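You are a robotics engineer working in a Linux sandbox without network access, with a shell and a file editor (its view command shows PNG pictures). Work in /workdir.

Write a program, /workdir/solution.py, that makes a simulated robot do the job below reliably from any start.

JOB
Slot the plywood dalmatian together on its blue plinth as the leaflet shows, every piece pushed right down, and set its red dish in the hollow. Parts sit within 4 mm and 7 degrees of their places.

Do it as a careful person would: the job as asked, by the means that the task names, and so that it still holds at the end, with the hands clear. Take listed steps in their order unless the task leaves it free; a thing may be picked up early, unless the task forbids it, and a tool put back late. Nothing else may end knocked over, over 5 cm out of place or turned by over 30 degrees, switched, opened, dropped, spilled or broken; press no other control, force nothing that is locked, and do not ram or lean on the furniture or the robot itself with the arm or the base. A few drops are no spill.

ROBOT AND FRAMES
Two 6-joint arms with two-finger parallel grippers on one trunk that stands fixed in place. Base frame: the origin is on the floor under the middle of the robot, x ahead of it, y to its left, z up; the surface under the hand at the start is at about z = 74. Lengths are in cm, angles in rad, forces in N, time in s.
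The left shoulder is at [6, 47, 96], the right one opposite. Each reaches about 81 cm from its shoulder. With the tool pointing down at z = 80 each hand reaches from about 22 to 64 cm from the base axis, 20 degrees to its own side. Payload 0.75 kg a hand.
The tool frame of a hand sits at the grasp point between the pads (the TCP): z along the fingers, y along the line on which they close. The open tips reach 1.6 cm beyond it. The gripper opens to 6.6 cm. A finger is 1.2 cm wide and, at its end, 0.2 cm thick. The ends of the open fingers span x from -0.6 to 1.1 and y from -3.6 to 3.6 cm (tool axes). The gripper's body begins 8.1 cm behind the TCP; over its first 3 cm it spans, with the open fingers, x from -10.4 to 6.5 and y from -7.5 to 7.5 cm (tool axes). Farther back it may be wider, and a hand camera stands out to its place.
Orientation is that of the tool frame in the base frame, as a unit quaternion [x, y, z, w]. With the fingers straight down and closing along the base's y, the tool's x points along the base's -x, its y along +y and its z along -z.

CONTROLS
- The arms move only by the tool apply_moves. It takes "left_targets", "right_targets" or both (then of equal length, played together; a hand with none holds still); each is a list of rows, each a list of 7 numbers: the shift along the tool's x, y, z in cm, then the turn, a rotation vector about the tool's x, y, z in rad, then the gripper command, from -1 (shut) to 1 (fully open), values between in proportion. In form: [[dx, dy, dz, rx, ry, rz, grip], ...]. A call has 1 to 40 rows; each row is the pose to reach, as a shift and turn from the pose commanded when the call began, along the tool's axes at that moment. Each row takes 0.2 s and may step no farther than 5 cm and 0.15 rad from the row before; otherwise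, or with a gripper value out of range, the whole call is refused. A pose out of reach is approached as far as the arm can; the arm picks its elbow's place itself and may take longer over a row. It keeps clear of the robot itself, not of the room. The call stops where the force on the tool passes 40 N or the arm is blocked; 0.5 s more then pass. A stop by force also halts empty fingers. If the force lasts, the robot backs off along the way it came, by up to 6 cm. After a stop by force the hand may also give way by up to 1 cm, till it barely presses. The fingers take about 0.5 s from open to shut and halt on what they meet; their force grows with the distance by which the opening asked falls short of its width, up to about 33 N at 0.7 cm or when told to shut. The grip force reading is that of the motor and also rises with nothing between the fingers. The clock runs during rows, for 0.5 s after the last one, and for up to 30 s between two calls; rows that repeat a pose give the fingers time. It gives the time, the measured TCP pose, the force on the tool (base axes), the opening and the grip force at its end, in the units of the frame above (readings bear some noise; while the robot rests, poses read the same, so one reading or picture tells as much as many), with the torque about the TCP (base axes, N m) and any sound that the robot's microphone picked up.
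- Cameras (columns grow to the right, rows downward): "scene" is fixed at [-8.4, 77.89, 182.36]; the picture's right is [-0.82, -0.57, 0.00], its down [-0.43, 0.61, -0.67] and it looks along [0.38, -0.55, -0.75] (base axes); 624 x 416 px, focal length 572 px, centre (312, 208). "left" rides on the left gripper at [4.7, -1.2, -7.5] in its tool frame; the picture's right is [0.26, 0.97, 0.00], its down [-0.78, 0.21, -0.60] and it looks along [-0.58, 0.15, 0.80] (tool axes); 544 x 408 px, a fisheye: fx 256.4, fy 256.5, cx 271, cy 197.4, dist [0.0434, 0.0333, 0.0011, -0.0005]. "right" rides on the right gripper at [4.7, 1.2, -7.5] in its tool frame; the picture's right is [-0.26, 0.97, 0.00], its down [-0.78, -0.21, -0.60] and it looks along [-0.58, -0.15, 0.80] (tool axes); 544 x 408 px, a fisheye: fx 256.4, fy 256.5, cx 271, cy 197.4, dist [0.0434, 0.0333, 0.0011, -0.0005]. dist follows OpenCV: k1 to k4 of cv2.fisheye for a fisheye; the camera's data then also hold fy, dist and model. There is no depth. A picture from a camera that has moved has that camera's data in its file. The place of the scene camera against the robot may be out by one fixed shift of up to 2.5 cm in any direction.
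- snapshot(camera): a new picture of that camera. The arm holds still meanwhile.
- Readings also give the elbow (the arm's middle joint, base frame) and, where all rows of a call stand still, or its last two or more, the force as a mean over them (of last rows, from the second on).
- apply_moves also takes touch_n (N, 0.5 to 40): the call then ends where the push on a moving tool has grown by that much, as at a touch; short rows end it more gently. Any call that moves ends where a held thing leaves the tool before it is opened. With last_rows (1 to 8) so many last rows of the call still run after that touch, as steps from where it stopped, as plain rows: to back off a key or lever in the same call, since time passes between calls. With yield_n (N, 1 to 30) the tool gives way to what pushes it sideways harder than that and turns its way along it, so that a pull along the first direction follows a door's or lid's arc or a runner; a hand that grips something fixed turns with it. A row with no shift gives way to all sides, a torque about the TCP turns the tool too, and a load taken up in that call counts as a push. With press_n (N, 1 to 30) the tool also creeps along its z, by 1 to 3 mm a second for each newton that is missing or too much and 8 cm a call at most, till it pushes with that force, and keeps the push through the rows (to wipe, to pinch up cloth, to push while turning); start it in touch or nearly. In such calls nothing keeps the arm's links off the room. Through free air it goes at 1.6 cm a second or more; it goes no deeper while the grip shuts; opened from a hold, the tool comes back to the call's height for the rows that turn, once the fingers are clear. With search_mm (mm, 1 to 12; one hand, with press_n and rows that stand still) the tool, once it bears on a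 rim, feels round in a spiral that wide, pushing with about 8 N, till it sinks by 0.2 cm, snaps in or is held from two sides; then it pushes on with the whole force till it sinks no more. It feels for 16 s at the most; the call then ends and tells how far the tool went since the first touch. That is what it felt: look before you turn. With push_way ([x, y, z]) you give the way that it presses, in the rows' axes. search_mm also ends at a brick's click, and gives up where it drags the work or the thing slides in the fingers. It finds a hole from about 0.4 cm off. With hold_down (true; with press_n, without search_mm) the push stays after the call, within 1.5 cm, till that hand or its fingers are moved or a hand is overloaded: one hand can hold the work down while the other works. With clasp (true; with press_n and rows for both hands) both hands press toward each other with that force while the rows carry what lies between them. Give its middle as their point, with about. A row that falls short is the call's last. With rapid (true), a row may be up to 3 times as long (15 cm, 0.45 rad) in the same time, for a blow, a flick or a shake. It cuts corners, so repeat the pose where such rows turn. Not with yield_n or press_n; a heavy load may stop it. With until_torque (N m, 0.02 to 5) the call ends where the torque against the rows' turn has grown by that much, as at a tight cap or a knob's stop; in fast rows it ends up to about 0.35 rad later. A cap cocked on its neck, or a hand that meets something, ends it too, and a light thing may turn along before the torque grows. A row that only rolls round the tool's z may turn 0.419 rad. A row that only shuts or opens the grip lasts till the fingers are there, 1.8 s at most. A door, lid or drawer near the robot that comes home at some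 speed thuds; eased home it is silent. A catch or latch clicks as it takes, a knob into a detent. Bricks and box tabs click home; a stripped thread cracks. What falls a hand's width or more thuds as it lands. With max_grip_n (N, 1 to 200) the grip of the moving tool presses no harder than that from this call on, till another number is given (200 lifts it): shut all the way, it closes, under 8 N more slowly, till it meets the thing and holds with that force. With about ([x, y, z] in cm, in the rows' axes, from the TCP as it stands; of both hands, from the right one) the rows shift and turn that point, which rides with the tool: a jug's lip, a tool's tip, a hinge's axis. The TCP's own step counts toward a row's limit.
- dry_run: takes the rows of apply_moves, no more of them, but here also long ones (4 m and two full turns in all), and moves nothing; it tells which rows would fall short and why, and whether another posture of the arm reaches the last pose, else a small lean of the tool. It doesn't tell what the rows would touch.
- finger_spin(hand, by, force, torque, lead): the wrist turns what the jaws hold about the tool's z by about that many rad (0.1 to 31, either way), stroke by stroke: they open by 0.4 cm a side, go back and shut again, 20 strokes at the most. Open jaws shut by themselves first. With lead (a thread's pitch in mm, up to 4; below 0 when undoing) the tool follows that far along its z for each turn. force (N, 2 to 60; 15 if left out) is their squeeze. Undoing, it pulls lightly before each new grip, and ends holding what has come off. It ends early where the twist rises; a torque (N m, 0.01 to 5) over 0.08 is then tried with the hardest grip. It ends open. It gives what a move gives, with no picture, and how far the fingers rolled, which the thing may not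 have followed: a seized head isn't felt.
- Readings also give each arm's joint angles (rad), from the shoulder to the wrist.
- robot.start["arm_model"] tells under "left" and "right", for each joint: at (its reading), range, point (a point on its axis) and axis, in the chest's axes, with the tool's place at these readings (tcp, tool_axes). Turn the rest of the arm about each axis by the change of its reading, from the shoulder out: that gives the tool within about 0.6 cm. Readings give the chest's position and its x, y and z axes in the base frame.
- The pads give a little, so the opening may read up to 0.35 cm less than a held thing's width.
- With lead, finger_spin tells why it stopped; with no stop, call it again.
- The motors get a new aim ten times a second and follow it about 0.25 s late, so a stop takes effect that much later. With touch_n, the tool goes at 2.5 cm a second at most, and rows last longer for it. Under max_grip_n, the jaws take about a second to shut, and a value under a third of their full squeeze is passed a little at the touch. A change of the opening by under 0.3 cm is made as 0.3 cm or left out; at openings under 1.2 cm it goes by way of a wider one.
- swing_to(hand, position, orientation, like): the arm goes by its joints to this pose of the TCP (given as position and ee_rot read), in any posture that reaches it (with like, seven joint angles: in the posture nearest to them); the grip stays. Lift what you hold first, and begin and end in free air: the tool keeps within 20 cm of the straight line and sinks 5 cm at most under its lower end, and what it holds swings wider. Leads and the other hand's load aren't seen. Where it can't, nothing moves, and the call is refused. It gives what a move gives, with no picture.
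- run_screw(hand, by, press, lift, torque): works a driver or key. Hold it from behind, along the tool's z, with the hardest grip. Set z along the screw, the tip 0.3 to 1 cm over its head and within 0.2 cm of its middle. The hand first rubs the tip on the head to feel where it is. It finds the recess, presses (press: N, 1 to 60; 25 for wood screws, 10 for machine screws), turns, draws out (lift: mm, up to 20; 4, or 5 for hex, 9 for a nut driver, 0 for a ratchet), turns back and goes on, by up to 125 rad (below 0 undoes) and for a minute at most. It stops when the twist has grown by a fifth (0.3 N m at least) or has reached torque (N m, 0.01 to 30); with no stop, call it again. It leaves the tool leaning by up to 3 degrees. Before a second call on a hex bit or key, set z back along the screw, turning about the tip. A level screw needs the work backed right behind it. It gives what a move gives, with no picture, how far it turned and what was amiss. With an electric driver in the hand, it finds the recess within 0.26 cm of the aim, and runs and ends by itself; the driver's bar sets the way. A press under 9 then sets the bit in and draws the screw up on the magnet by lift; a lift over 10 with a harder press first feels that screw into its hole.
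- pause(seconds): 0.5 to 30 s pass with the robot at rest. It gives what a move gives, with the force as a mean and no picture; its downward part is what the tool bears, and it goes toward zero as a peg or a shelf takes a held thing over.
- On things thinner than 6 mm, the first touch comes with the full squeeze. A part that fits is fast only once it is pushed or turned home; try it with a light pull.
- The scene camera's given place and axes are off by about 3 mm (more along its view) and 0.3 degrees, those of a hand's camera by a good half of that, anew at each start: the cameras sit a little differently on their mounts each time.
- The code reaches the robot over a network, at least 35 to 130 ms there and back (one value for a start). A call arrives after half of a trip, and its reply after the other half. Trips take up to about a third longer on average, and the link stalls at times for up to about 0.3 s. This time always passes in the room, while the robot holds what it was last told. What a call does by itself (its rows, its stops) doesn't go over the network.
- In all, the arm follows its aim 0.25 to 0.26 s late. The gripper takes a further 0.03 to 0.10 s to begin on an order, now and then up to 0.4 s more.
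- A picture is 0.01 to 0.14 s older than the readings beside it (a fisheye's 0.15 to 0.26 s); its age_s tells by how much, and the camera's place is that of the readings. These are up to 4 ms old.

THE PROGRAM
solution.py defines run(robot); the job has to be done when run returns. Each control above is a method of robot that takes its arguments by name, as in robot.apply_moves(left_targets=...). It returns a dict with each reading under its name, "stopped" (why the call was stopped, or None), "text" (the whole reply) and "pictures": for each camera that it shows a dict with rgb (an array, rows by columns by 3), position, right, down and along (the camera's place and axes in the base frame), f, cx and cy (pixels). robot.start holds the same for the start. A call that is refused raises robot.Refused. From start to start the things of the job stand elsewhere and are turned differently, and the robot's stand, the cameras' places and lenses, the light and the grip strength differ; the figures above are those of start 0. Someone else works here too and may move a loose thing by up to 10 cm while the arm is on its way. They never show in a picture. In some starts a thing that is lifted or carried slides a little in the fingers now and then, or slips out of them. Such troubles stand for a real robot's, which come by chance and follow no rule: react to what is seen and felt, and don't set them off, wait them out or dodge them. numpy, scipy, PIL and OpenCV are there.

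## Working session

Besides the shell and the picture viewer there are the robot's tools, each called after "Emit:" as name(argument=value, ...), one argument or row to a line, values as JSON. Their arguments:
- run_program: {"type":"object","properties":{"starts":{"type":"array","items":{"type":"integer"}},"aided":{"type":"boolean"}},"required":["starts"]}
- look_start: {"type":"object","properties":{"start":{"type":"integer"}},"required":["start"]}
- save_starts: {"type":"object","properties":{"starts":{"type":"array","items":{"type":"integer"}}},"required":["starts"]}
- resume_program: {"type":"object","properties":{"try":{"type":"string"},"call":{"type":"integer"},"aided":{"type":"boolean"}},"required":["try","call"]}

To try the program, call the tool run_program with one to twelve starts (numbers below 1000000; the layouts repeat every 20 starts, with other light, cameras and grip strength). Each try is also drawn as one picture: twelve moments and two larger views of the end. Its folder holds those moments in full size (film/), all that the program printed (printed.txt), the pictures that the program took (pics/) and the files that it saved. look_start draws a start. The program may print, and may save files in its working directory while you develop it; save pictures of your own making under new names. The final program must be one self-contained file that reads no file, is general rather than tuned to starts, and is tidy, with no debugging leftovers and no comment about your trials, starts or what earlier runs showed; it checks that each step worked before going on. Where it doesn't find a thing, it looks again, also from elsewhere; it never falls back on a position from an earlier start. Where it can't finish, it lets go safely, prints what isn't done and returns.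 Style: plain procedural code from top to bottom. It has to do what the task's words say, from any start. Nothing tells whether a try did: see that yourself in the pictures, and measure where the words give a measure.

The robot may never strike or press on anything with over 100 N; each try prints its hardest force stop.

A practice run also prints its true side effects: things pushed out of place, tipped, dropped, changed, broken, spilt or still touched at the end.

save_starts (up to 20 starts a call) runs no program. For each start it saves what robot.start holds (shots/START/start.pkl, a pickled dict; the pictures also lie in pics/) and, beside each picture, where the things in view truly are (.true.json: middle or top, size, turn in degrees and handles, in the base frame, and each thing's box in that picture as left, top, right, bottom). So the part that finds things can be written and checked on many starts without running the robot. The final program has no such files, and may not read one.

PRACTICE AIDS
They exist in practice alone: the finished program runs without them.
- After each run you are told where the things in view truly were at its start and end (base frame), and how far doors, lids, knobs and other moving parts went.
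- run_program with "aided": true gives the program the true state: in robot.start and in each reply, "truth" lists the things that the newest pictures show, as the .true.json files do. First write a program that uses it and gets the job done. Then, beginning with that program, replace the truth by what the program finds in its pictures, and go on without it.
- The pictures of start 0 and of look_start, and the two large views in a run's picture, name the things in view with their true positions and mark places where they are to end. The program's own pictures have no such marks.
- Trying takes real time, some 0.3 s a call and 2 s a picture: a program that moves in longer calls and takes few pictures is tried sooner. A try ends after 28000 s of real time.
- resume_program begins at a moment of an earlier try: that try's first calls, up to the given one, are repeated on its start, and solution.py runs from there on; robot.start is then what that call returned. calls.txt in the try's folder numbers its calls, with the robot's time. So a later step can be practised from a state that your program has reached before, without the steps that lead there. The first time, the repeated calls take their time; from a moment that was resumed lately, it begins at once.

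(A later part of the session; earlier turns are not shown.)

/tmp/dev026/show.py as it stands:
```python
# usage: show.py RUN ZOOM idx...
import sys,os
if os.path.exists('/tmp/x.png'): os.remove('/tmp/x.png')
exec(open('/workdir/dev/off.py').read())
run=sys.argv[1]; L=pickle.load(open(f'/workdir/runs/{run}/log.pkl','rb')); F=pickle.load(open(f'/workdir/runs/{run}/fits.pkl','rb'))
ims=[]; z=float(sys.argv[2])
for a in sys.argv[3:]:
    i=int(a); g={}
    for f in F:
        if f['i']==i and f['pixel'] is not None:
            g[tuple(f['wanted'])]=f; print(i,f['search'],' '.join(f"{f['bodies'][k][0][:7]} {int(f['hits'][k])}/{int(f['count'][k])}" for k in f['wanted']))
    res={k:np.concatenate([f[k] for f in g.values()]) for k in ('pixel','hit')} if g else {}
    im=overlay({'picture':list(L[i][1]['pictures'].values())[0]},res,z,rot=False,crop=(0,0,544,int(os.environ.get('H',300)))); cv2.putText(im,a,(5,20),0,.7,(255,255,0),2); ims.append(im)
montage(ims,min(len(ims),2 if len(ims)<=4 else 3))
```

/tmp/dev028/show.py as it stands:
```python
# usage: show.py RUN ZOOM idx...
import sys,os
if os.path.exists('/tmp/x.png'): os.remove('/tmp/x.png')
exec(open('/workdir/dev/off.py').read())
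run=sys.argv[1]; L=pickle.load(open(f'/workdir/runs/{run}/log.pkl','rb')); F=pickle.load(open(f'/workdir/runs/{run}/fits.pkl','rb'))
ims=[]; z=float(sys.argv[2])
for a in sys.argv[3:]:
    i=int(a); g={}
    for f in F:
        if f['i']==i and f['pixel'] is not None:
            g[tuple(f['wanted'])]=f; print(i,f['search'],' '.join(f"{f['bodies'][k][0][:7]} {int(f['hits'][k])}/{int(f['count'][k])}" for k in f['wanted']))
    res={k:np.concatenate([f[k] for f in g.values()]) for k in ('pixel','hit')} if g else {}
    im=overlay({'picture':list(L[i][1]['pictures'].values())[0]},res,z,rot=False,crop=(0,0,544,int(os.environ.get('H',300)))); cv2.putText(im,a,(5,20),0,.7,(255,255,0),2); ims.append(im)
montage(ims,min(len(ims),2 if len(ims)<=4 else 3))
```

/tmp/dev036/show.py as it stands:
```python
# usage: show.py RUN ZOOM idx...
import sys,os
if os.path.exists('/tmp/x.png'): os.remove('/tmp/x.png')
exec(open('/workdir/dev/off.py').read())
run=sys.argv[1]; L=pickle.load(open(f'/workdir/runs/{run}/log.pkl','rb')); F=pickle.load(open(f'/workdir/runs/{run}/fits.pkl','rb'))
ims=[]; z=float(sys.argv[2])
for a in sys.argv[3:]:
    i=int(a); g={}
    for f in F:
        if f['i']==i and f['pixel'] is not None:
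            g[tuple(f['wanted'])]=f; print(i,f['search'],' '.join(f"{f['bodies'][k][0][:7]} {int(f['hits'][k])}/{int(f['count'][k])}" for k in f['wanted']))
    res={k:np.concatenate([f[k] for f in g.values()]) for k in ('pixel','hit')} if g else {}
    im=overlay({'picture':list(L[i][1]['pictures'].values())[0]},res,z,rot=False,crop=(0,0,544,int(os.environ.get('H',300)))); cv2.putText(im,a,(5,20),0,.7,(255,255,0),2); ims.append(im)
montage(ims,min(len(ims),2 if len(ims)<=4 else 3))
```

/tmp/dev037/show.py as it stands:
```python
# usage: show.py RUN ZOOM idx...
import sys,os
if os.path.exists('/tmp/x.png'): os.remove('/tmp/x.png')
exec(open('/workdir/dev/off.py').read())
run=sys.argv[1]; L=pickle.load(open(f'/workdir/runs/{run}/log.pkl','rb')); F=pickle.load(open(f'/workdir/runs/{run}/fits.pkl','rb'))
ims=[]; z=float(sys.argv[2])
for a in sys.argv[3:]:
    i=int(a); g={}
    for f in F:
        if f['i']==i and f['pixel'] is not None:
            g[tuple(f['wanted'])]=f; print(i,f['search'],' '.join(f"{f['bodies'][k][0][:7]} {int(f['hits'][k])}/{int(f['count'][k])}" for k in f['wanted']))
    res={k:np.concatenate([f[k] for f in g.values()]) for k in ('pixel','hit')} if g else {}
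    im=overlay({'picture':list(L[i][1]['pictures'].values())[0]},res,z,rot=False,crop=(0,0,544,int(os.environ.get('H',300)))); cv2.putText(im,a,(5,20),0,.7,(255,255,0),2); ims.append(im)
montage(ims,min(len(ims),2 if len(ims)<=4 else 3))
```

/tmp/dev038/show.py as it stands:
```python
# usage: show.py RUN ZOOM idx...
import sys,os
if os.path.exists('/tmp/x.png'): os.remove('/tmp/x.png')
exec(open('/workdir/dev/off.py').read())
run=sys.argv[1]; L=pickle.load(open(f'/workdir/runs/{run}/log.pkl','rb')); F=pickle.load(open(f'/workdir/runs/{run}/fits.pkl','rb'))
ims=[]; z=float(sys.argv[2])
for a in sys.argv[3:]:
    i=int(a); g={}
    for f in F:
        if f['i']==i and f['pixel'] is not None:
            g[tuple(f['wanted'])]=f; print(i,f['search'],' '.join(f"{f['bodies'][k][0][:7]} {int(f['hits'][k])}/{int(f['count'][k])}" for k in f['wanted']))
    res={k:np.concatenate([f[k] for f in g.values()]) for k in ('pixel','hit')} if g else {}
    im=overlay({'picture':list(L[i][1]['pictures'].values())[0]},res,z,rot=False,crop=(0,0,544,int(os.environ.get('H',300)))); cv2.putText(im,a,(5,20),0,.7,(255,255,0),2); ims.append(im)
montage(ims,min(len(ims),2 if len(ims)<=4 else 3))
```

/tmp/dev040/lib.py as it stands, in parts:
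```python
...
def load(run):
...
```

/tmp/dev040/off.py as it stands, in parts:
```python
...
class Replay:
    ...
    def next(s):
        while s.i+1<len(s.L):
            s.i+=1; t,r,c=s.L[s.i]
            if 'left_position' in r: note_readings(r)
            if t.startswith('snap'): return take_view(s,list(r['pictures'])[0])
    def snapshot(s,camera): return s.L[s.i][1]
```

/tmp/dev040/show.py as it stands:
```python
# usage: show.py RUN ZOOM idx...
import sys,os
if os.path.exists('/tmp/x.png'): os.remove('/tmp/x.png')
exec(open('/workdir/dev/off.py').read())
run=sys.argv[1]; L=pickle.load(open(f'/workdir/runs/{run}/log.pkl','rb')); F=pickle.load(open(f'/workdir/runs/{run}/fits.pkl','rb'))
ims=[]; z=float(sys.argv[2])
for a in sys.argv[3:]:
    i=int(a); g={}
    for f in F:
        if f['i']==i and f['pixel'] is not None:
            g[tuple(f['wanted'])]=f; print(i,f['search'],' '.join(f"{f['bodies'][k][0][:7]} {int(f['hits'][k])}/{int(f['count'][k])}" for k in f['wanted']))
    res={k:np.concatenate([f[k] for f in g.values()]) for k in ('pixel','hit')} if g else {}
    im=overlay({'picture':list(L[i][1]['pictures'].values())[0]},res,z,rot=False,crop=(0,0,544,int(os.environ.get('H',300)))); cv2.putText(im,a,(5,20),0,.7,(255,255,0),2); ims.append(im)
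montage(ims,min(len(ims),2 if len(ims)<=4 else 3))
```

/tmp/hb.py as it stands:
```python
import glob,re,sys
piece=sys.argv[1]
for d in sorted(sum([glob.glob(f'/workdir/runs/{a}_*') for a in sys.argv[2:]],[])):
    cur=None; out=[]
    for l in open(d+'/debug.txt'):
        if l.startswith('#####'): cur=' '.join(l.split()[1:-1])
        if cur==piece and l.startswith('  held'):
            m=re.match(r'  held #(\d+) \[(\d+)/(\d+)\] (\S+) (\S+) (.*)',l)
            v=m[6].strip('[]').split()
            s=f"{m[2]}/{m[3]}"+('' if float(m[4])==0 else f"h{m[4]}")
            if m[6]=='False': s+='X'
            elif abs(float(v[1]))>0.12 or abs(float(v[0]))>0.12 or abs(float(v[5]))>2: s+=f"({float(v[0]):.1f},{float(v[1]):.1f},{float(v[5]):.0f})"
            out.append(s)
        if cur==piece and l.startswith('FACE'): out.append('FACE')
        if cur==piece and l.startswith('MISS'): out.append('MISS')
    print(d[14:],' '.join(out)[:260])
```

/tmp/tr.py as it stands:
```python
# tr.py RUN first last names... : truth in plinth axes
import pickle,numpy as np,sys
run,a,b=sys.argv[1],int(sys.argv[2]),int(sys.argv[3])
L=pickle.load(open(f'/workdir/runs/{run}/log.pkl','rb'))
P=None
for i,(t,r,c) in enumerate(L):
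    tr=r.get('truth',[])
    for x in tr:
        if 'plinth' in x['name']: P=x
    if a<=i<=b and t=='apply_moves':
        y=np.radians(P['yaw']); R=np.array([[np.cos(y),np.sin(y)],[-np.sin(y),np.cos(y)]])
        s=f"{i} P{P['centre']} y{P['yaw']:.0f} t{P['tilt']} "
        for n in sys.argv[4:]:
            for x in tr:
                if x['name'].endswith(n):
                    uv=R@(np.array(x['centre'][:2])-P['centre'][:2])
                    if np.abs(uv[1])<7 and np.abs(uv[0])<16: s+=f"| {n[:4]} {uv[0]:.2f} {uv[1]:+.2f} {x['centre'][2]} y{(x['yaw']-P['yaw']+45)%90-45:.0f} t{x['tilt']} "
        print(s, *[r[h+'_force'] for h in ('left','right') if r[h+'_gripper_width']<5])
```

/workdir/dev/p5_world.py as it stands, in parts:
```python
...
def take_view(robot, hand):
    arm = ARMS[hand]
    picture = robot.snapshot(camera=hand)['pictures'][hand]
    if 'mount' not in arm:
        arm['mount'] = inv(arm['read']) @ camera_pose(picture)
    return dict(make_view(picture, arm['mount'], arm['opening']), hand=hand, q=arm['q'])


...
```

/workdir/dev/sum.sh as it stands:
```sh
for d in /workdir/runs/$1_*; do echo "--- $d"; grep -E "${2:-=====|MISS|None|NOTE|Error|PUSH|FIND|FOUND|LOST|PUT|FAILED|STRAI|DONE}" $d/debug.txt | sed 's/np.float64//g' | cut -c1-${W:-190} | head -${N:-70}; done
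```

```bash
cd /workdir; python3 /tmp/hb.py bone 043 | cut -c1-330; for s in 160 166; do echo; echo == $s; awk '/##### bone/{f=1} f' runs/043_start$s/debug.txt | sed 's/np.float64//g' | grep -v "^  held\|^  dog\|^down\|^settled" | cut -c1-150 | head -36; done
```

```text
043_start118 18/43h0.18X 2/22h0.03X 10/19 10/21X MISS 11/20 12/19
043_start145 17/20 19/19 0/0X 0/0X 0/0X
043_start160 19/25h0.03(-0.1,-0.1,-1) 13/21 19/23h0.02 21/23 21/24 22/23
043_start161 18/19 16/17 16/18h0.02 17/17 17/17
043_start162 16/24 18/19 24/24 24/24 24/24
043_start163 15/19 14/15 0/0X 0/0X 0/0X
043_start164 29/30 18/22 22/23 21/21 14/14
043_start165 18/20h0.08(0.1,-0.1,3) 16/17(0.1,-0.1,3) 6/6(0.1,-0.1,3) 0/0X 0/0X
043_start166 18/23 17/24 22/23 22/22 17/17
043_start167 12/23 11/22X 5/10X 4/8X 0/0X
043_start168 17/27 19/23 23/26h0.12 25/26 24/27h0.02
043_start169 23/27 17/20 22/23h0.02 25/25 24/24

== 160
##### bone 564
===== bone (35, 21.9, array([2.58, 3.36, 0.  ])) 1105.00 565
rack #566 [134/147] 0.81 False
at grip [ 0.   -0.03 -0.05 -0.53  0.4   0.01]
opening 0.32
   refit head 0.61 1 0.62 [-0.01  0.02 -0.03 -0.02  0.11 -0.03]
   refit head 0.61 3 0.62 [-0.01  0.03 -0.04 -0.02  0.15 -0.04]
   refit head 0.68 1 0.67 [-0.01  0.02 -0.02  0.02  0.01  0.01]
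   refit head 0.68 3 0.68 [-0.01  0.03 -0.03  0.15 -0.04 -0.02]
press [[0.03 0.02 0.16]] [-3.8, -1.4, 1.0]
relaxed [[-0.05 -0.    0.27]] [-2.4, -2.5, 0.5]
##### head 592
   refit dish 0.36 1 0.50 [-0.06 -0.03 -0.11  0.   -0.23 -0.  ]
   refit dish 0.36 3 0.54 [-0.1   0.03 -0.19  2.23  0.18 -0.  ]
  AMISS head #594 0.94 [ 0.01  0.02 -0.16 -2.25 -0.5  -0.18]
placed #594 [465/543] 0.94 [ 0.01  0.02 -0.16 -2.25 -0.5  -0.18]
STRAIGHTEN head [ 0.01  0.02 -0.16 -2.25 -0.5  -0.18] 0.96 False [2.54 5.35 0.  ]
at grip [ 0.11 -0.    0.02 -0.41  0.15 -0.17]
press [[-0.02  0.05  0.12]] [-4.6, -7.5, -0.2]
upright [[0.01 0.   0.18]] 0.25
upright [[-0.02  0.    0.19]] 0.25
   refit dish 0.24 1 0.44 [-0.08  0.02 -0.09 -0.29 -0.45 -0.  ]
   refit dish 0.24 3 0.49 [-0.13  0.04 -0.12 -0.08  0.23 -0.  ]
  AMISS dish #606 0.24 40.20
placed #606 [447/508] 0.95 [ 0.    0.07  0.05  0.05 -0.34 -0.1 ]
##### dish 606
   refit dish 0.00 1 0.00 [0. 0. 0. 0. 0. 0.]
   refit dish 0.00 3 0.00 [0. 0. 0. 0. 0. 0.]
placed #608 [92/110] 0.00 [-0.01 -0.    0.   -0.26 -1.36 -0.  ]
   refit dish 0.43 1 0.46 [-0.01  0.   -0.01  0.04 -0.02 -0.  ]
   refit dish 0.43 3 0.47 [-0.02  0.01 -0.02  0.44  0.02  0.  ]
placed #610 [266/293] 0.43 [-0.06 -0.02 -0.06 -0.23 -1.48 -0.  ]
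   refit dish 0.00 1 0.00 [0. 0. 0. 0. 0. 0.]
   refit dish 0.00 3 0.00 [0. 0. 0. 0. 0. 0.]
placed #612 [152/176] 0.00 [-0.01 -0.    0.   -0.26 -1.36 -0.  ]
   refit dish 0.00 1 0.00 [0. 0. 0. 0. 0. 0.]

== 166
##### bone 722
===== bone (40, 20.2, array([2.72, 3.3 , 0.  ])) 1339.50 723
rack #726 [119/128] 0.85 False
at grip [-0.04 -0.04  0.06 -0.02 -0.3  -0.14]
opening 0.30
press [[ 0.08 -0.03  0.04]] [-0.2, 0.1, 1.4]
relaxed [[0.09 0.05 0.02]] [-7.0, -4.1, 0.4]
##### head 745
   refit dish 0.28 1 0.57 [-0.11  0.01 -0.16 -0.23 -0.32  0.  ]
   refit dish 0.28 3 0.57 [-0.12  0.   -0.17 -0.9  -0.53  0.  ]
  AMISS dish #747 0.28 48.60
placed #747 [469/537] 0.96 [ 0.1   0.05 -0.05 -0.17 -0.6  -0.13]
##### dish 747
   refit dish 0.00 1 0.00 [0. 0. 0. 0. 0. 0.]
   refit dish 0.00 3 0.00 [0. 0. 0. 0. 0. 0.]
placed #749 [179/192] 0.00 [-0.05  0.01  0.01 -0.2   0.   -0.  ]
   refit dish 0.27 1 0.23 [-0.01 -0.01 -0.01  0.03 -0.02  0.  ]
   refit dish 0.27 3 0.32 [-0.01 -0.01 -0.02 -0.   -0.04 -0.  ]
placed #751 [129/147] 0.27 [-0.06 -0.04 -0.05 -0.02 -0.03 -0.  ]
   refit dish 0.00 1 0.00 [0. 0. 0. 0. 0. 0.]
   refit dish 0.00 3 0.00 [0. 0. 0. 0. 0. 0.]
placed #753 [129/142] 0.00 [-0.05  0.01  0.01 -0.2   0.   -0.  ]
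   refit dish 0.00 1 0.00 [0. 0. 0. 0. 0. 0.]
   refit dish 0.00 3 0.00 [0. 0. 0. 0. 0. 0.]
placed #755 [193/209] 0.00 [-0.05  0.01  0.01 -0.2   0.   -0.  ]
   refit dish 0.00 1 0.00 [0. 0. 0. 0. 0. 0.]
   refit dish 0.00 3 0.00 [0. 0. 0. 0. 0. 0.]
placed #756 [194/208] 0.00 [-0. -0.  0.  0.  0. -0.]
   refit dish 0.44 1 0.37 [-0.01 -0.   -0.01 -0.01 -0.02  0.  ]
   refit dish 0.44 3 0.50 [-0.   -0.15 -0.13  0.79 -0.02 -0.  ]
placed #758 [156/179] 0.44 [-0.01 -0.03 -0.04  0.14 -0.01 -0.  ]
   refit dish 0.00 1 0.00 [0. 0. 0. 0. 0. 0.]
   refit dish 0.00 3 0.00 [0. 0. 0. 0. 0. 0.]
placed #760 [111/124] 0.00 [-0.  0.  0.  0.  0. -0.]
   refit dish 0.00 1 0.00 [0. 0. 0. 0. 0. 0.]
   refit dish 0.00 3 0.00 [0. 0. 0. 0. 0. 0.]
```

```bash
cd /workdir; for s in 160 166; do echo; echo == $s; awk '/##### bone/{f=1} f' runs/043_start$s/debug.txt | sed 's/np.float64//g' | grep "^####\|FAILED\|AMISS\|STRAI\|placed\|DONE" | cut -c1-110 | tail -n +3 | awk '{printf "%s | ", ($1=="placed"? $2" "$4 : $0)} END{print ""}' | cut -c1-1500; done; H=408 python3 dev/show.py 043_start166 1 747 749 751 758
```

```text
== 160
  AMISS head #594 0.94 [ 0.01  0.02 -0.16 -2.25 -0.5  -0.18] | #594 0.94 | STRAIGHTEN head [ 0.01  0.02 -0.16 -2.25 -0.5  -0.18] 0.96 False [2.54 5.35 0.  ] |   AMISS dish #606 0.24 40.20 | #606 0.95 | ##### dish 606 | #608 0.00 | #610 0.43 | #612 0.00 | #614 0.00 | #615 0.00 | #617 0.33 | #619 0.00 | #621 0.00 | #644 0.00 | #646 0.10 | #648 0.00 | #650 0.00 | #651 0.00 | #653 0.42 | #655 0.00 | #657 0.00 | #680 0.00 | #682 0.41 | #684 0.00 | #687 0.00 | #688 0.00 | #690 0.34 | #692 0.00 | #694 0.00 | #717 0.00 | #719 0.38 | #721 0.00 | #723 0.00 | #724 0.00 | #726 0.48 | #728 0.00 | #730 0.00 | #752 0.00 | #754 0.43 | #756 0.00 | #758 0.00 | #759 0.00 | #761 0.38 | #763 0.00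 | #765 0.00 | #787 0.08 | #789 0.37 | #791 0.00 | #793 0.00 | #794 0.00 | #796 0.35 | #798 0.00 | #800 0.00 | #822 0.00 | #824 0.32 | #826 0.00 | #828 0.00 | #829 0.00 | #831 0.40 | #833 0.00 | #835 0.00 | #858 0.00 | #860 0.48 | #862 0.00 | #864 0.00 | #865 0.00 | #867 0.33 | #869 0.00 | #871 0.00 | #894 0.00 | #896 0.30 | #898 0.00 | #900 0.00 | FAILED dish None False | DONE ['dish', 'bone', 'ears'] 1803.20 | 

== 166
  AMISS dish #747 0.28 48.60 | #747 0.96 | ##### dish 747 | #749 0.00 | #751 0.27 | #753 0.00 | #755 0.00 | #756 0.00 | #758 0.44 | #760 0.00 | #762 0.00 | FAILED dish table False | DONE ['dish', 'bone', 'ears'] 1472.30 | 
747 False plinth 47/47 hind le 0/0 front l 54/55 rump 0/0 large r 7/7 small r 0/0 large r 0/0 large r 0/0 small r 0/0 backbon 67/69 head 165/171 tail 0/0 collar 108/129 bone 5/7 dish 13/48
747 True dish 26/45
747 True dish 25/44
749 False plinth 1/1 hind le 0/0 front l 0/0 rump 0/0 large r 0/0 small r 0/0 large r 0/0 large r 0/0 small r 0/0 backbon 0/0 head 116/118 tail 0/0 collar 0/0 bone 61/72 dish 0/0
751 False plinth 17/17 hind le 0/0 front l 0/0 rump 0/0 large r 0/0 small r 0/0 large r 0/0 large r 0/0 small r 0/0 backbon 0/0 head 61/69 tail 0/0 collar 40/41 bone 6/8 dish 3/11
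751 True dish 2/11
751 True dish 3/11
758 False plinth 17/17 hind le 0/0 front l 0/0 rump 0/0 large r 0/0 small r 0/0 large r 0/0 large r 0/0 small r 0/0 backbon 5/8 head 67/75 tail 0/0 collar 52/55 bone 8/9 dish 6/14
758 True dish 5/14
758 True dish 6/11
```

View /tmp/x.png

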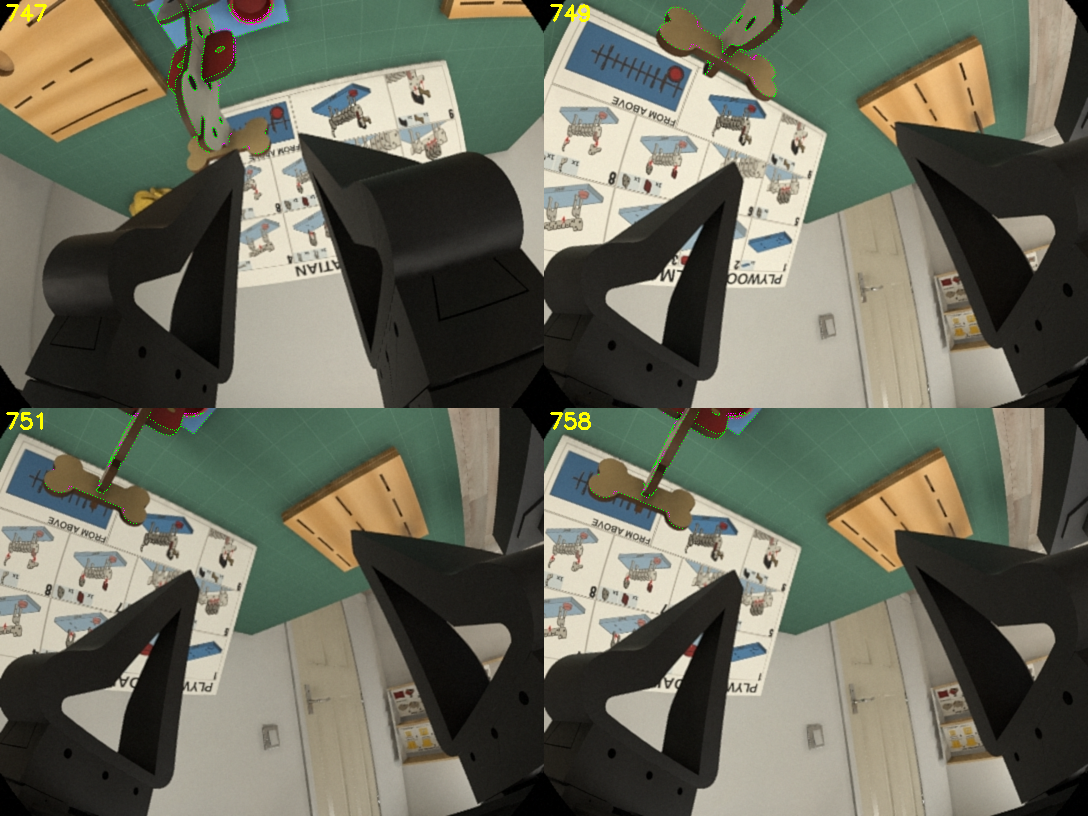

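```bash
cd /workdir; awk '/##### bone/{f=1} f' runs/043_start145/debug.txt | sed 's/np.float64//g' | cut -c1-150 | head -22; echo; awk '/##### ears/{f=1} f' runs/043_start163/debug.txt | sed 's/np.float64//g' | cut -c1-150 | head -40
```

```text
##### bone 641
===== bone (25, 22.8, array([2.29, 3.44, 0.  ])) 1235.80 642
rack #643 [137/144] 0.91 False
at grip [ 0.02 -0.09  0.02  0.25 -0.09 -0.56]
opening 0.30
  held #650 [17/20] 0 0.86 [ 0.05 -0.04 -0.01 -0.    0.01  0.26]
  held #652 [19/19] 0 0.98 [ 0.06 -0.04  0.   -0.03  0.02  0.26]
  dog #652 [1424/1530] [[ 0.04 -0.04  0.07]] [[-0.15 -0.33  3.15]] [0.94]
  held #654 [0/0] 0 0 False
  dog #654 [1422/1516] [[ 0.12 -0.03  0.1 ]] [[ 0.1  -0.2   1.33]] [0.93]
settled 1.50 [[-0.01  0.09  1.35]] 656
down 0.95 [[-0.08  0.06  0.94]] [0.2, 1.2, 2.0]
  held #657 [0/0] 0 0 False
  dog #657 [1432/1524] [[ 0.13 -0.02  0.1 ]] [[0.07 0.02 0.93]] [0.97]
settled 0.95 [[-0.06  0.04  0.93]] 658
down 0.15 [[ 0.02 -0.01  0.13]] [-0.4, 0.7, 2.2]
press [[ 0.01 -0.01  0.11]] [0.8, 1.1, 1.9]
  held #660 [0/0] 0 0 False
  dog #660 [1421/1514] [[ 0.15 -0.03  0.1 ]] [[0.13 0.   0.12]] [0.97]
relaxed [[-0.03 -0.04  0.09]] [-1.0, 0.2, 1.9]
NOTE 662 None ['heard: thud']
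##### head 663

##### ears 520
===== ears (25, 21.9, array([1.79, 3.79, 0.  ])) 987.50 521
rack #524 [190/205] 0.87 False
at grip [ 0.11 -0.11  0.06  0.26  0.13 -0.22]
opening 0.33
  held #528 [36/44] 0 0.82 [-0.02  0.02 -0.01  0.06 -0.   -0.14]
  held #531 [39/43] 0 0.90 [-0.    0.02 -0.02  0.2  -0.1  -0.16]
  dog #531 [1728/1789] [[ 0.04 -0.05  0.02]] [[ 0.02 -0.13  4.5 ]] [0.96]
  held #533 [39/40] 0 0.98 [-0.    0.02 -0.02  0.26 -0.14 -0.2 ]
  dog #533 [1758/1828] [[0.04 0.07 0.05]] [[-0.13  0.08  2.32]] [0.96]
settled 3.08 [[-0.    0.03  2.96]] 535
down 2.48 [[-0.    0.03  2.63]] [0.4, -1.4, 3.1]
down 1.88 [[ 0.03 -0.05  2.23]] [-0.4, 0.0, 2.0]
  held #538 [39/40] 0 0.97 [-0.01  0.03 -0.02  0.29 -0.19 -0.24]
down 1.33 [[-0.08 -0.    1.55]] [-0.3, -1.8, 2.3]
  held #539 [38/39] 0 0.97 [-0.01  0.04 -0.03  0.3  -0.23 -0.28]
  dog #539 [1768/1836] [[-0.05 -0.04  0.06]] [[-0.06  0.08  1.58]] [0.96]
settled 1.88 [[0.   0.01 2.14]] 541
down 1.29 [[0.03 0.11 1.32]] [-0.6, -1.8, 2.3]
down 0.69 [[ 0.01 -0.04  1.13]] [0.3, -1.0, 3.9]
  held #544 [29/30] 0.02 0.93 [-0.    0.01 -0.02  0.12 -0.08 -0.09]
down 0.23 [[-0.13 -0.27  0.92]] [0.2, -1.1, 4.9]
down 0.10 [[-0.1  -0.19  0.62]] [0.8, -5.2, 7.1]
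press [[-0.09 -0.13  0.59]] [0.5, -4.3, 5.6]
  held #547 [27/29] 0.08 0.88 [-0.26  0.21 -0.01  0.18 -0.12 -4.9 ]
  AMISS head #547 0.90 [ 0.12  0.    0.1   4.59  0.53 -0.1 ]
  dog #547 [1674/1815] [[ 0.17 -0.48 -0.03]] [[ 0.18 -0.38  0.79]] [0.9]
relaxed [[0.1  0.1  0.98]] [-2.9, 7.0, -1.1]
NOTE 551 None ['heard: thud']
##### head 552
  AMISS head #555 0.82 [ 0.14  0.    0.08  6.62  0.52 -0.52]
   refit ears 0.13 1 0.11 [ 0.03 -0.21 -0.02 -0.    0.42 -0.12]
   refit ears 0.13 3 0.16 [-0.04 -1.61 -0.3  -0.54  3.71 -0.97]
  AMISS ears #555 0.13 143.00
placed #555 [913/1152] 0.82 [ 0.14 -0.    0.08  6.62  0.52 -0.52]
STRAIGHTEN head [ 0.14  0.    0.08  6.62  0.52 -0.52] 1.57 False [3.19 6.09 0.  ]
at grip [-0.05  0.02  0.08  0.07 -0.26 -0.11]
press [[ 0.15 -0.09  0.38]] [-4.8, -9.1, -3.2]
  held #561 [57/63] 0 0.90 [ 0.01  0.    0.02 -0.03  0.05  0.16]
   refit collar 0.65 1 0.92 [-0.02 -0.01  0.09 -1.66 -0.07  0.97]
```

```bash
cd /workdir; python3 /tmp/tr.py 043_start145 650 663 'plywood bone' head collar | cut -c1-175; echo; python3 /tmp/tr.py 043_start163 529 552 ears head collar | cut -c1-175; cat > /tmp/crop.py <<'EOF'
# crop.py x0 y0 x1 y1 zoom run:idx ...
import pickle,sys,cv2,numpy as np
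x0,y0,x1,y1,z=map(int,sys.argv[1:6]); ims=[]; C={}
for a in sys.argv[6:]:
    run,i=a.split(':'); i=int(i)
    if run not in C: C={run:pickle.load(open(f'/workdir/runs/{run}/log.pkl','rb'))}
    im=np.array(list(C[run][i][1]['pictures'].values())[0]['rgb'])[y0:y1,x0:x1,::-1]
    im=cv2.resize(im,None,fx=z,fy=z,interpolation=cv2.INTER_CUBIC); cv2.putText(im,a[-7:],(5,20),0,.6,(0,255,255),2); ims.append(im)
n=min(len(ims),3)
while len(ims)%n: ims.append(ims[0]*0)
cv2.imwrite('/tmp/x.png',np.vstack([np.hstack(ims[i:i+n]) for i in range(0,len(ims),n)]))
EOF
python3 /tmp/crop.py 200 70 330 190 3 043_start145:650 043_start145:652 043_start145:654 043_start145:657 043_start145:660 043_start165:700
```

```text
651 P[36.6, -1.9, 75.4] y37 t0 | plyw -13.14 -0.49 96.8 y0 t1 | head -10.62 -0.14 92.5 y1 t0 | coll -8.70 -0.08 89.1 y1 t0  [0.5, 0.9, -0.5] [-0.1, -0.2, 2.5]
653 P[36.6, -1.9, 75.4] y37 t0 | plyw -12.94 -0.39 95.0 y0 t1 | head -10.62 -0.14 92.5 y1 t0 | coll -8.70 -0.08 89.1 y1 t0  [1.1, -0.1, -0.6] [0.0, -0.4, 1.3]
655 P[36.6, -1.9, 75.4] y37 t0 | plyw -12.90 -0.17 95.0 y1 t1 | head -10.62 -0.14 92.5 y1 t0 | coll -8.70 -0.08 89.1 y1 t0  [0.3, -0.7, -0.1] [0.2, 0.1, 2.7]
656 P[36.6, -1.9, 75.4] y37 t0 | plyw -12.90 -0.17 94.6 y1 t1 | head -10.62 -0.14 92.5 y1 t0 | coll -8.70 -0.08 89.1 y1 t0  [0.3, 0.1, -0.5] [0.2, 1.2, 2.0]
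658 P[36.6, -1.9, 75.4] y37 t0 | plyw -12.90 -0.17 93.8 y1 t1 | head -10.62 -0.14 92.5 y1 t0 | coll -8.70 -0.08 89.1 y1 t0  [0.1, -0.4, 0.1] [-0.4, 0.7, 2.2]
659 P[36.6, -1.9, 75.4] y37 t0 | plyw -12.90 -0.17 93.8 y1 t1 | head -10.62 -0.14 92.5 y1 t0 | coll -8.70 -0.08 89.1 y1 t0  [0.4, -0.2, -0.2] [0.8, 1.1, 1.9]
661 P[36.6, -1.9, 75.4] y37 t0 | plyw -12.90 -0.17 93.7 y1 t1 | head -10.62 -0.14 92.5 y1 t0 | coll -8.70 -0.08 89.1 y1 t0  [-0.9, 0.3, 0.1] [-1.0, 0.2, 1.9]
662 P[36.6, -1.9, 75.4] y37 t0 | plyw -14.02 -0.33 77.2 y-20 t98 | head -10.56 +0.44 92.5 y-6 t4 | coll -8.72 +0.06 89.2 y0 t3  [-0.3, 1.0, -0.1] [-1.7, -0.8, 1.4]
663 P[36.6, -1.9, 75.4] y37 t0 | plyw -14.08 -0.41 77.0 y-19 t90 | head -10.56 +0.44 92.5 y-6 t4 | coll -8.72 +0.06 89.2 y0 t3  [0.2, -0.3, -0.3] [-0.6, 0.0, -2.2]

529 P[34.7, -1.9, 75.4] y33 t0 | ears 0.96 +5.34 100.2 y32 t8 | head -10.68 -0.10 92.5 y0 t0 | coll -8.74 -0.05 89.1 y0 t1  [-2.4, 6.1, -2.7] [1.5, 0.9, 0.1]
530 P[34.7, -1.9, 75.4] y33 t0 | ears -9.21 -0.22 98.8 y0 t1 | head -10.68 -0.10 92.5 y0 t0 | coll -8.74 -0.05 89.1 y0 t1  [-0.7, -0.5, 2.6] [1.3, 0.7, 0.4]
532 P[34.7, -1.9, 75.4] y33 t0 | ears -9.40 +0.03 96.6 y-1 t1 | head -10.68 -0.10 92.5 y0 t1 | coll -8.74 -0.05 89.1 y0 t0  [2.0, -5.9, -0.1] [1.0, 1.6, 1.1]
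534 P[34.7, -1.9, 75.4] y33 t0 | ears -9.26 +0.05 97.3 y-1 t1 | head -10.68 -0.10 92.5 y0 t0 | coll -8.74 -0.05 89.1 y0 t1  [0.4, -1.4, 1.9] [1.7, 1.0, 0.9]
535 P[34.7, -1.9, 75.4] y33 t0 | ears -9.26 +0.05 96.9 y-1 t1 | head -10.68 -0.10 92.5 y0 t0 | coll -8.74 -0.05 89.1 y0 t1  [0.4, -1.4, 3.1] [1.1, -0.2, 0.4]
536 P[34.7, -1.9, 75.4] y33 t0 | ears -9.18 +0.00 96.5 y0 t0 | head -10.68 -0.10 92.5 y0 t0 | coll -8.74 -0.05 89.1 y0 t1  [-0.4, 0.0, 2.0] [1.1, 0.7, -0.1]
537 P[34.7, -1.9, 75.4] y33 t0 | ears -9.32 -0.03 95.8 y0 t0 | head -10.82 -0.13 92.5 y0 t1 | coll -8.74 -0.05 89.1 y0 t1  [-0.3, -1.8, 2.3] [0.5, -0.1, -0.4]
540 P[34.7, -1.9, 75.4] y33 t0 | ears -9.24 -0.08 96.4 y0 t0 | head -10.73 -0.18 92.5 y0 t1 | coll -8.79 -0.13 89.1 y0 t2  [0.3, 0.8, 1.4] [0.5, -0.4, -0.8]
541 P[34.7, -1.9, 75.4] y33 t0 | ears -9.32 -0.03 95.6 y0 t0 | head -10.73 -0.18 92.5 y0 t0 | coll -8.74 -0.05 89.1 y0 t1  [-0.6, -1.8, 2.3] [0.9, -0.4, 0.5]
542 P[34.7, -1.9, 75.4] y33 t0 | ears -9.29 -0.17 95.4 y0 t0 | head -10.73 -0.18 92.5 y0 t3 | coll -8.87 -0.08 89.1 y0 t2  [0.3, -1.0, 3.9] [0.4, 0.1, -0.7]
543 P[34.7, -1.9, 75.4] y33 t0 | ears -9.45 -0.42 95.2 y0 t1 | head -10.84 -0.35 92.3 y0 t7 | coll -8.87 -0.08 89.0 y0 t4  [0.2, -1.1, 4.9] [0.4, 1.4, -0.7]
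545 P[34.7, -1.9, 75.4] y33 t0 | ears -9.40 -0.34 95.1 y0 t8 | head -10.90 -0.44 92.3 y-1 t8 | coll -8.87 -0.08 89.0 y-1 t5  [0.8, -5.2, 7.1] [0.5, -0.6, 0.8]
546 P[34.7, -1.9, 75.4] y33 t0 | ears -9.40 -0.34 95.1 y0 t10 | head -10.84 -0.35 92.3 y0 t8 | coll -8.87 -0.08 89.0 y-1 t5  [0.5, -4.3, 5.6] [0.1, -0.5, 0.2]
548 P[34.7, -1.9, 75.4] y33 t0 | ears -9.27 +0.42 95.4 y-1 t5 | head -10.79 +0.09 92.5 y0 t2 | coll -8.82 +0.00 89.1 y-1 t1  [-2.4, 8.5, -2.2] [1.0, -0.3, 0.3]
549 P[34.7, -1.9, 75.4] y33 t0 | ears -9.27 +0.42 95.4 y-1 t5 | head -10.79 +0.09 92.5 y0 t1 | coll -8.90 +0.06 89.1 y-1 t0  [-2.6, 7.7, -1.5] [0.9, 0.1, -0.4]
550 P[34.7, -1.9, 75.4] y33 t0 | ears -9.24 +0.28 95.4 y-1 t4 | head -10.76 -0.05 92.5 y0 t0 | coll -8.90 +0.06 89.1 y-1 t0  [-2.9, 7.0, -1.1] [1.0, 0.7, 0.4]
551 P[34.7, -1.9, 75.4] y33 t0 | head -10.62 -0.38 92.5 y0 t6 | coll -8.79 -0.13 89.2 y0 t3  [-0.5, 0.8, 0.5] [0.2, 0.3, -0.6]
552 P[34.7, -1.9, 75.4] y33 t0 | head -10.62 -0.38 92.5 y0 t6 | coll -8.79 -0.13 89.2 y0 t3  [-0.2, 0.2, -3.2] [0.4, 0.5, 0.5]
```

View /tmp/x.png

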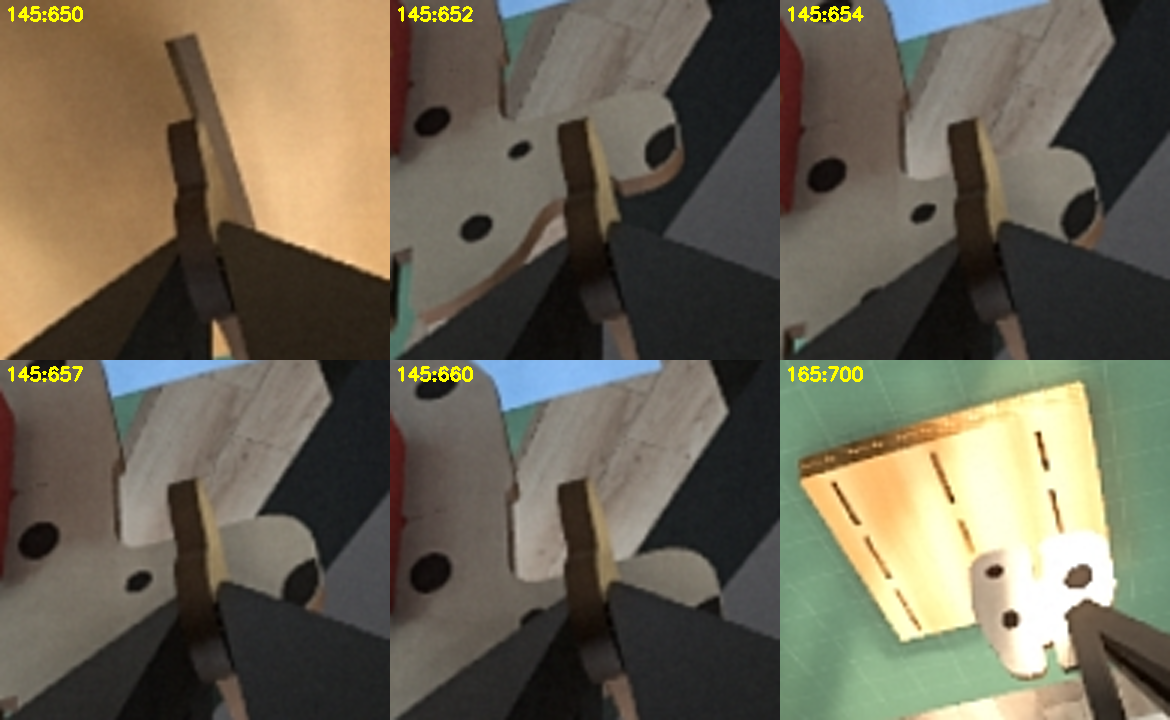

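```bash
cd /workdir; cat > /tmp/rl.py <<'EOF'
import glob,re,sys
for d in sorted(sum([glob.glob(f'/workdir/runs/{a}_*') for a in sys.argv[1:]],[])):
    cur=None; L=open(d+'/debug.txt').read().split('\n')
    for n,l in enumerate(L):
        if l.startswith('#####'): cur=' '.join(l.split()[1:-1])
        if l.startswith('relaxed') and cur!='dish':
            v=[float(x) for x in l.split('[[')[1].split(']]')[0].split()]
            dg=next(L[k] for k in range(n,0,-1) if L[k].startswith('  dog'))
            am=any('AMISS' in L[k] for k in range(n-4,n))
            pl=next((L[k] for k in range(n,min(n+12,len(L))) if L[k].startswith('placed')),'')
            if max(v[2::3])>0.45 or am: print(d[14:].replace('start',''),cur.ljust(11),'z %.2f'%max(v[2::3]),'AMISS' if am else '     ',re.findall(r'\[\[(.*?)\]\]',dg)[:1],pl.split('] ',1)[-1][:50])
EOF
python3 /tmp/rl.py 039 042 043; python3 - <<'EOF'
import pickle,numpy as np
L=pickle.load(open('/workdir/runs/043_start145/log.pkl','rb'))
for i in range(656,664):
    t,r,c=L[i]
    if t=='apply_moves': print(i,r['clock'],r['right_position'],r['right_gripper_width'],r['right_grasp_force'],r['right_wrist_torque'],[(x['centre'],x['yaw'],x['tilt']) for x in r['truth'] if 'plywood bone' in x['name']])
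EOF
```

```text
039_133 bone        z 0.55       ['0.17 0.08 0.09'] 0.89 [ 0.2   0.01 -0.01  0.81  0.16 -0.56]
039_141 tail        z 0.59       ['-0.01 -0.03 -0.  '] 0.92 [ 0.04 -0.02 -0.    2.35  0.96  0.53]
039_142 hind legs   z 0.56       [' 0.07 -0.33  0.51  0.06 -0.33  0.54'] 0.97 [ 0.02 -0.12  0.03 -0.12 -0.25 -0.38]
039_142 backbone    z 1.22       [' 0.09  0.04 -0.   -0.01 -0.02  0.  '] 0.74 [-0.   -0.12  0.07  0.35 -0.28  0.35]
039_142 large rib a z 0.57 AMISS ['-0.07 -0.09 -0.17'] 0.23 [ 0.11 -0.01  0.38  2.05  5.39  4.07]
039_147 large rib a z 0.08 AMISS ['0.08 0.24 0.04'] 0.96 [ 0.11 -0.11  0.    0.27 -0.06  0.06]
039_147 tail        z 0.50       [' 0.09 -0.02 -0.  '] 0.85 [-0.13  0.1   0.02  0.23  1.52 -0.06]
039_147 head        z -0.13 AMISS [' 0.39  0.05 -0.2 '] 0.37 [-0.08  0.11 -0.53  0.73  0.3  -1.53]
042_145 bone        z 0.58       ['0.23 0.03 0.1 '] 0.97 [ 0.17  0.04  0.    0.1   0.14 -0.19]
042_152 backbone    z 0.74       [' 0.02  0.02  0.   -0.36 -0.01 -0.  '] 0.97 [-0.09 -0.06 -0.02 -0.3  -0.12  0.07]
043_145 backbone    z 0.60       [' 0.12  0.04 -0.    0.06  0.01  0.  '] 0.99 [ 0.1  -0.01  0.01  0.25  0.2  -0.15]
043_160 large rib b z 0.52       ['0.03 0.07 0.02'] 0.99 [-0.04  0.   -0.05  0.09 -0.22 -0.47]
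043_162 rump        z 0.49       ['-0.04  0.04 -0.03'] 0.98 [-0.04 -0.03  0.01 -0.08 -0.25  0.19]
043_163 ears        z 0.98 AMISS [' 0.17 -0.48 -0.03'] 0.82 [ 0.14 -0.    0.08  6.62  0.52 -0.52]
656 1265.6 [27.68, -11.25, 96.83] 0.3 24.1 [-0.06, 0.03, -0.04] [([26.4, -9.8, 94.6], -52.0, 1)]
658 1267.8 [27.78, -11.25, 96.02] 0.3 23.8 [-0.08, 0.01, -0.03] [([26.4, -9.8, 93.8], -52.0, 1)]
659 1268.8 [27.77, -11.26, 96.0] 0.3 23.9 [-0.09, -0.03, 0.0] [([26.4, -9.8, 93.8], -52.0, 1)]
661 1270.4 [27.77, -11.27, 95.97] 0.3 24.8 [-0.08, 0.01, -0.03] [([26.4, -9.8, 93.7], -52.0, 1)]
662 1271.4 [27.74, -11.29, 95.91] 2.0 0.1 [-0.01, -0.07, -0.09] [([25.6, -10.6, 77.2], 107.0, 98)]
663 1273.5 [27.65, -11.35, 99.1] 2.0 0.0 [0.07, -0.01, 0.04] [([25.6, -10.7, 77.0], 108.0, 90)]
```

```bash
cd /workdir; sed -n 658,666p runs/043_start145/calls.txt | cut -c1-250; cat > solution.py <<'EOF'
import pickle
def show(r,tag):
    print(tag,r.get('right_position'),r.get('right_gripper_width'),[(x['name'][-4:],x['centre'],x['yaw'],x['tilt']) for x in r['truth'] if x['name'] in('plywood bone','dog head')])
def run(robot):
    show(robot.start,'start')
    show(robot.snapshot(camera='right'),'snap'); robot.snapshot(camera='scene')
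    for w in (1.25,1.6,2.0,2.5):
        show(robot.apply_moves(right_targets=[[0,0,0,0,0,0,2*w/6.6-1]]),w)
        show(robot.snapshot(camera='right'),'snap')
EOF
```

```text
658 1267.8 s apply_moves
659 1268.8 s apply_moves
660 1268.9 s snapshot
661 1270.4 s apply_moves
662 1271.4 s apply_moves
663 1273.5 s apply_moves
664 1279.7 s apply_moves
665 1279.8 s snapshot
666 1282.3 s apply_moves
```

Emit:
resume_program(
  try="043_start145",
  call=661,
  aided=true,
)

```text
start 145: the program ran to its end; ended at 1275 s after 10 calls; force stops 0; side effects: none; picture: runs/044_start145/film.png
truly, at the start (base frame, cm): blue dog plinth middle [43.3, 2.6, 75.4], turned 10.0 degrees; hind legs middle [51.8, 43.7, 80.7], turned -90.0 degrees; front legs middle [51.8, 35.5, 80.7], turned -90.0 degrees; rump middle [51.8, 28.3, 77.9], turned -90.0 degrees; large rib middle [44.3, 43.7, 78.2], turned -90.0 degrees; small rib middle [44.3, 35.7, 77.4], turned -90.0 degrees; large rib middle [44.3, 28.5, 78.2], turned -90.0 degrees; black ears middle [36.8, 43.7, 77.3], turned -90.0 degrees; large rib middle [36.8, 35.5, 78.2], turned -90.0 degrees; small rib middle [36.8, 28.3, 77.4], turned -90.0 degrees; backbone middle [52.5, -26.7, 78.4], turned -93.0 degrees; dog head middle [45.3, -20.1, 78.5], turned -93.0 degrees; dog tail middle [44.9, -28.5, 78.5], turned -93.0 degrees; red collar middle [44.6, -34.8, 77.7], turned -93.0 degrees; plywood bone middle [37.9, -19.8, 76.7], turned -93.0 degrees; toy dog dish middle [38.2, -31.0, 76.4], turned -93.0 degrees
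truly, at the end (base frame, cm): blue dog plinth middle [36.6, -1.9, 75.4], turned 37.0 degrees; hind legs middle [42.1, 2.3, 81.1], turned -53.0 degrees; front legs middle [31.6, -5.7, 81.1], turned -52.0 degrees; rump middle [43.8, 3.6, 85.3], turned -53.0 degrees; large rib middle [33.3, -4.4, 84.8], turned 127.0 degrees; small rib middle [38.6, -0.4, 85.2], turned -52.0 degrees; large rib middle [35.1, -3.1, 84.8], turned 128.0 degrees; black ears middle [36.7, 43.8, 77.3], turned -90.0 degrees; large rib middle [36.8, -1.8, 84.8], turned 128.0 degrees; small rib middle [40.3, 0.9, 85.2], turned 128.0 degrees; backbone middle [36.4, -2.1, 86.0], turned 37.0 degrees; dog head middle [27.9, -7.9, 92.5], turned 24.0 degrees; dog tail middle [44.2, 3.9, 89.1], turned 37.0 degrees; red collar middle [29.7, -7.2, 89.1], turned -59.0 degrees; plywood bone middle [94.9, -44.8, 25.2], turned 112.0 degrees; toy dog dish middle [29.8, -11.3, 77.4], turned 23.0 degrees
start [27.75, -11.26, 95.97] 0.3 [('head', [28.2, -8.4, 92.5], 38.0, 0), ('bone', [26.4, -9.8, 93.7], -52.0, 1)]
snap None None [('head', [28.2, -8.4, 92.5], 38.0, 0), ('bone', [26.4, -9.8, 93.7], -52.0, 1)]
1.25 [27.73, -11.28, 95.89] 1.31 [('head', [27.9, -7.9, 92.5], 24.0, 0), ('bone', [35.4, -20.1, 20.4], -66.0, 61)]
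snap None None [('head', [27.9, -7.9, 92.5], 24.0, 0), ('bone', [69.1, -30.3, 34.5], 127.0, 7)]
1.6 [27.76, -11.27, 95.84] 1.61 [('head', [27.9, -7.9, 92.5], 24.0, 0), ('bone', [94.9, -44.8, 25.2], 112.0, 90)]
snap None None [('head', [27.9, -7.9, 92.5], 24.0, 0), ('bone', [94.9, -44.8, 25.2], 112.0, 90)]
2.0 [27.7, -11.33, 95.82] 2.0 [('head', [27.9, -7.9, 92.5], 24.0, 0), ('bone', [94.9, -44.8, 25.2], 112.0, 90)]
snap None None [('head', [27.9, -7.9, 92.5], 24.0, 0), ('bone', [94.9, -44.8, 25.2], 112.0, 90)]
2.5 [27.73, -11.31, 95.81] 2.51 [('head', [27.9, -7.9, 92.5], 24.0, 0), ('bone', [94.9, -44.8, 25.2], 112.0, 90)]
snap None None [('head', [27.9, -7.9, 92.5], 24.0, 0), ('bone', [94.9, -44.8, 25.2], 112.0, 90)]
```

```bash
cd /workdir; cat > solution.py <<'EOF'
import pickle,numpy as np
from scipy.spatial.transform import Rotation as Rot
def show(r,tag):
    print(tag,r.get('right_position'),r.get('right_gripper_width'),r.get('right_force'),[(x['name'][-4:],x['centre'],x['yaw'],x['tilt']) for x in r['truth'] if x['name'] in('plywood bone','dog head')])
def run(robot):
    R=Rot.from_quat(robot.start['right_ee_rot']).as_matrix()
    for k in range(3):
        d=R.T@[0,0,-0.15]
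        show(robot.apply_moves(right_targets=[list(d)+[0,0,0,-1]]*2),'down')
    robot.snapshot(camera='right')
    show(robot.apply_moves(right_targets=[[0,0,0,0,0,0,2*2/6.6-1]]),'open')
    robot.snapshot(camera='right')
EOF
```

```text
(no output)
```

Emit:
resume_program(
  try="043_start145",
  call=661,
  aided=true,
)

```text
start 145: the program ran to its end; ended at 1275 s after 6 calls; force stops 0; side effects: none; picture: runs/045_start145/film.png
truly, at the start (base frame, cm): blue dog plinth middle [43.3, 2.6, 75.4], turned 10.0 degrees; hind legs middle [51.8, 43.7, 80.7], turned -90.0 degrees; front legs middle [51.8, 35.5, 80.7], turned -90.0 degrees; rump middle [51.8, 28.3, 77.9], turned -90.0 degrees; large rib middle [44.3, 43.7, 78.2], turned -90.0 degrees; small rib middle [44.3, 35.7, 77.4], turned -90.0 degrees; large rib middle [44.3, 28.5, 78.2], turned -90.0 degrees; black ears middle [36.8, 43.7, 77.3], turned -90.0 degrees; large rib middle [36.8, 35.5, 78.2], turned -90.0 degrees; small rib middle [36.8, 28.3, 77.4], turned -90.0 degrees; backbone middle [52.5, -26.7, 78.4], turned -93.0 degrees; dog head middle [45.3, -20.1, 78.5], turned -93.0 degrees; dog tail middle [44.9, -28.5, 78.5], turned -93.0 degrees; red collar middle [44.6, -34.8, 77.7], turned -93.0 degrees; plywood bone middle [37.9, -19.8, 76.7], turned -93.0 degrees; toy dog dish middle [38.2, -31.0, 76.4], turned -93.0 degrees
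truly, at the end (base frame, cm): blue dog plinth middle [36.6, -1.9, 75.4], turned 37.0 degrees; hind legs middle [42.1, 2.3, 81.1], turned -53.0 degrees; front legs middle [31.6, -5.7, 81.1], turned -52.0 degrees; rump middle [43.8, 3.6, 85.3], turned -52.0 degrees; large rib middle [33.3, -4.4, 84.8], turned 128.0 degrees; small rib middle [38.5, -0.4, 85.2], turned -52.0 degrees; large rib middle [35.1, -3.1, 84.8], turned 128.0 degrees; black ears middle [36.7, 43.8, 77.3], turned -90.0 degrees; large rib middle [36.8, -1.7, 84.8], turned 128.0 degrees; small rib middle [40.3, 0.9, 85.2], turned 128.0 degrees; backbone middle [36.3, -2.1, 86.0], turned 38.0 degrees; dog head middle [27.8, -8.0, 92.5], turned 32.0 degrees; dog tail middle [44.1, 3.9, 89.1], turned 37.0 degrees; red collar middle [29.6, -7.1, 89.2], turned -54.0 degrees; plywood bone middle [25.8, -9.2, 93.4], turned -58.0 degrees; toy dog dish middle [29.8, -11.3, 77.4], turned 23.0 degrees
down [27.78, -11.26, 95.9] 0.3 [0.3, 1.2, 1.5] [('head', [28.2, -8.4, 92.5], 38.0, 0), ('bone', [26.4, -9.8, 93.7], -52.0, 1)]
down [27.82, -11.23, 95.71] 0.3 [0.4, 1.0, 1.7] [('head', [28.2, -8.4, 92.5], 39.0, 1), ('bone', [26.5, -9.8, 93.5], -52.0, 1)]
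down [27.74, -11.26, 95.6] 0.3 [0.3, 1.0, 2.3] [('head', [28.2, -8.4, 92.5], 38.0, 4), ('bone', [26.4, -9.8, 93.4], -52.0, 1)]
open [27.77, -11.26, 95.5] 2.0 [0.5, 0.5, 1.6] [('head', [27.8, -8.0, 92.5], 32.0, 5), ('bone', [25.8, -9.2, 93.4], -58.0, 4)]
```

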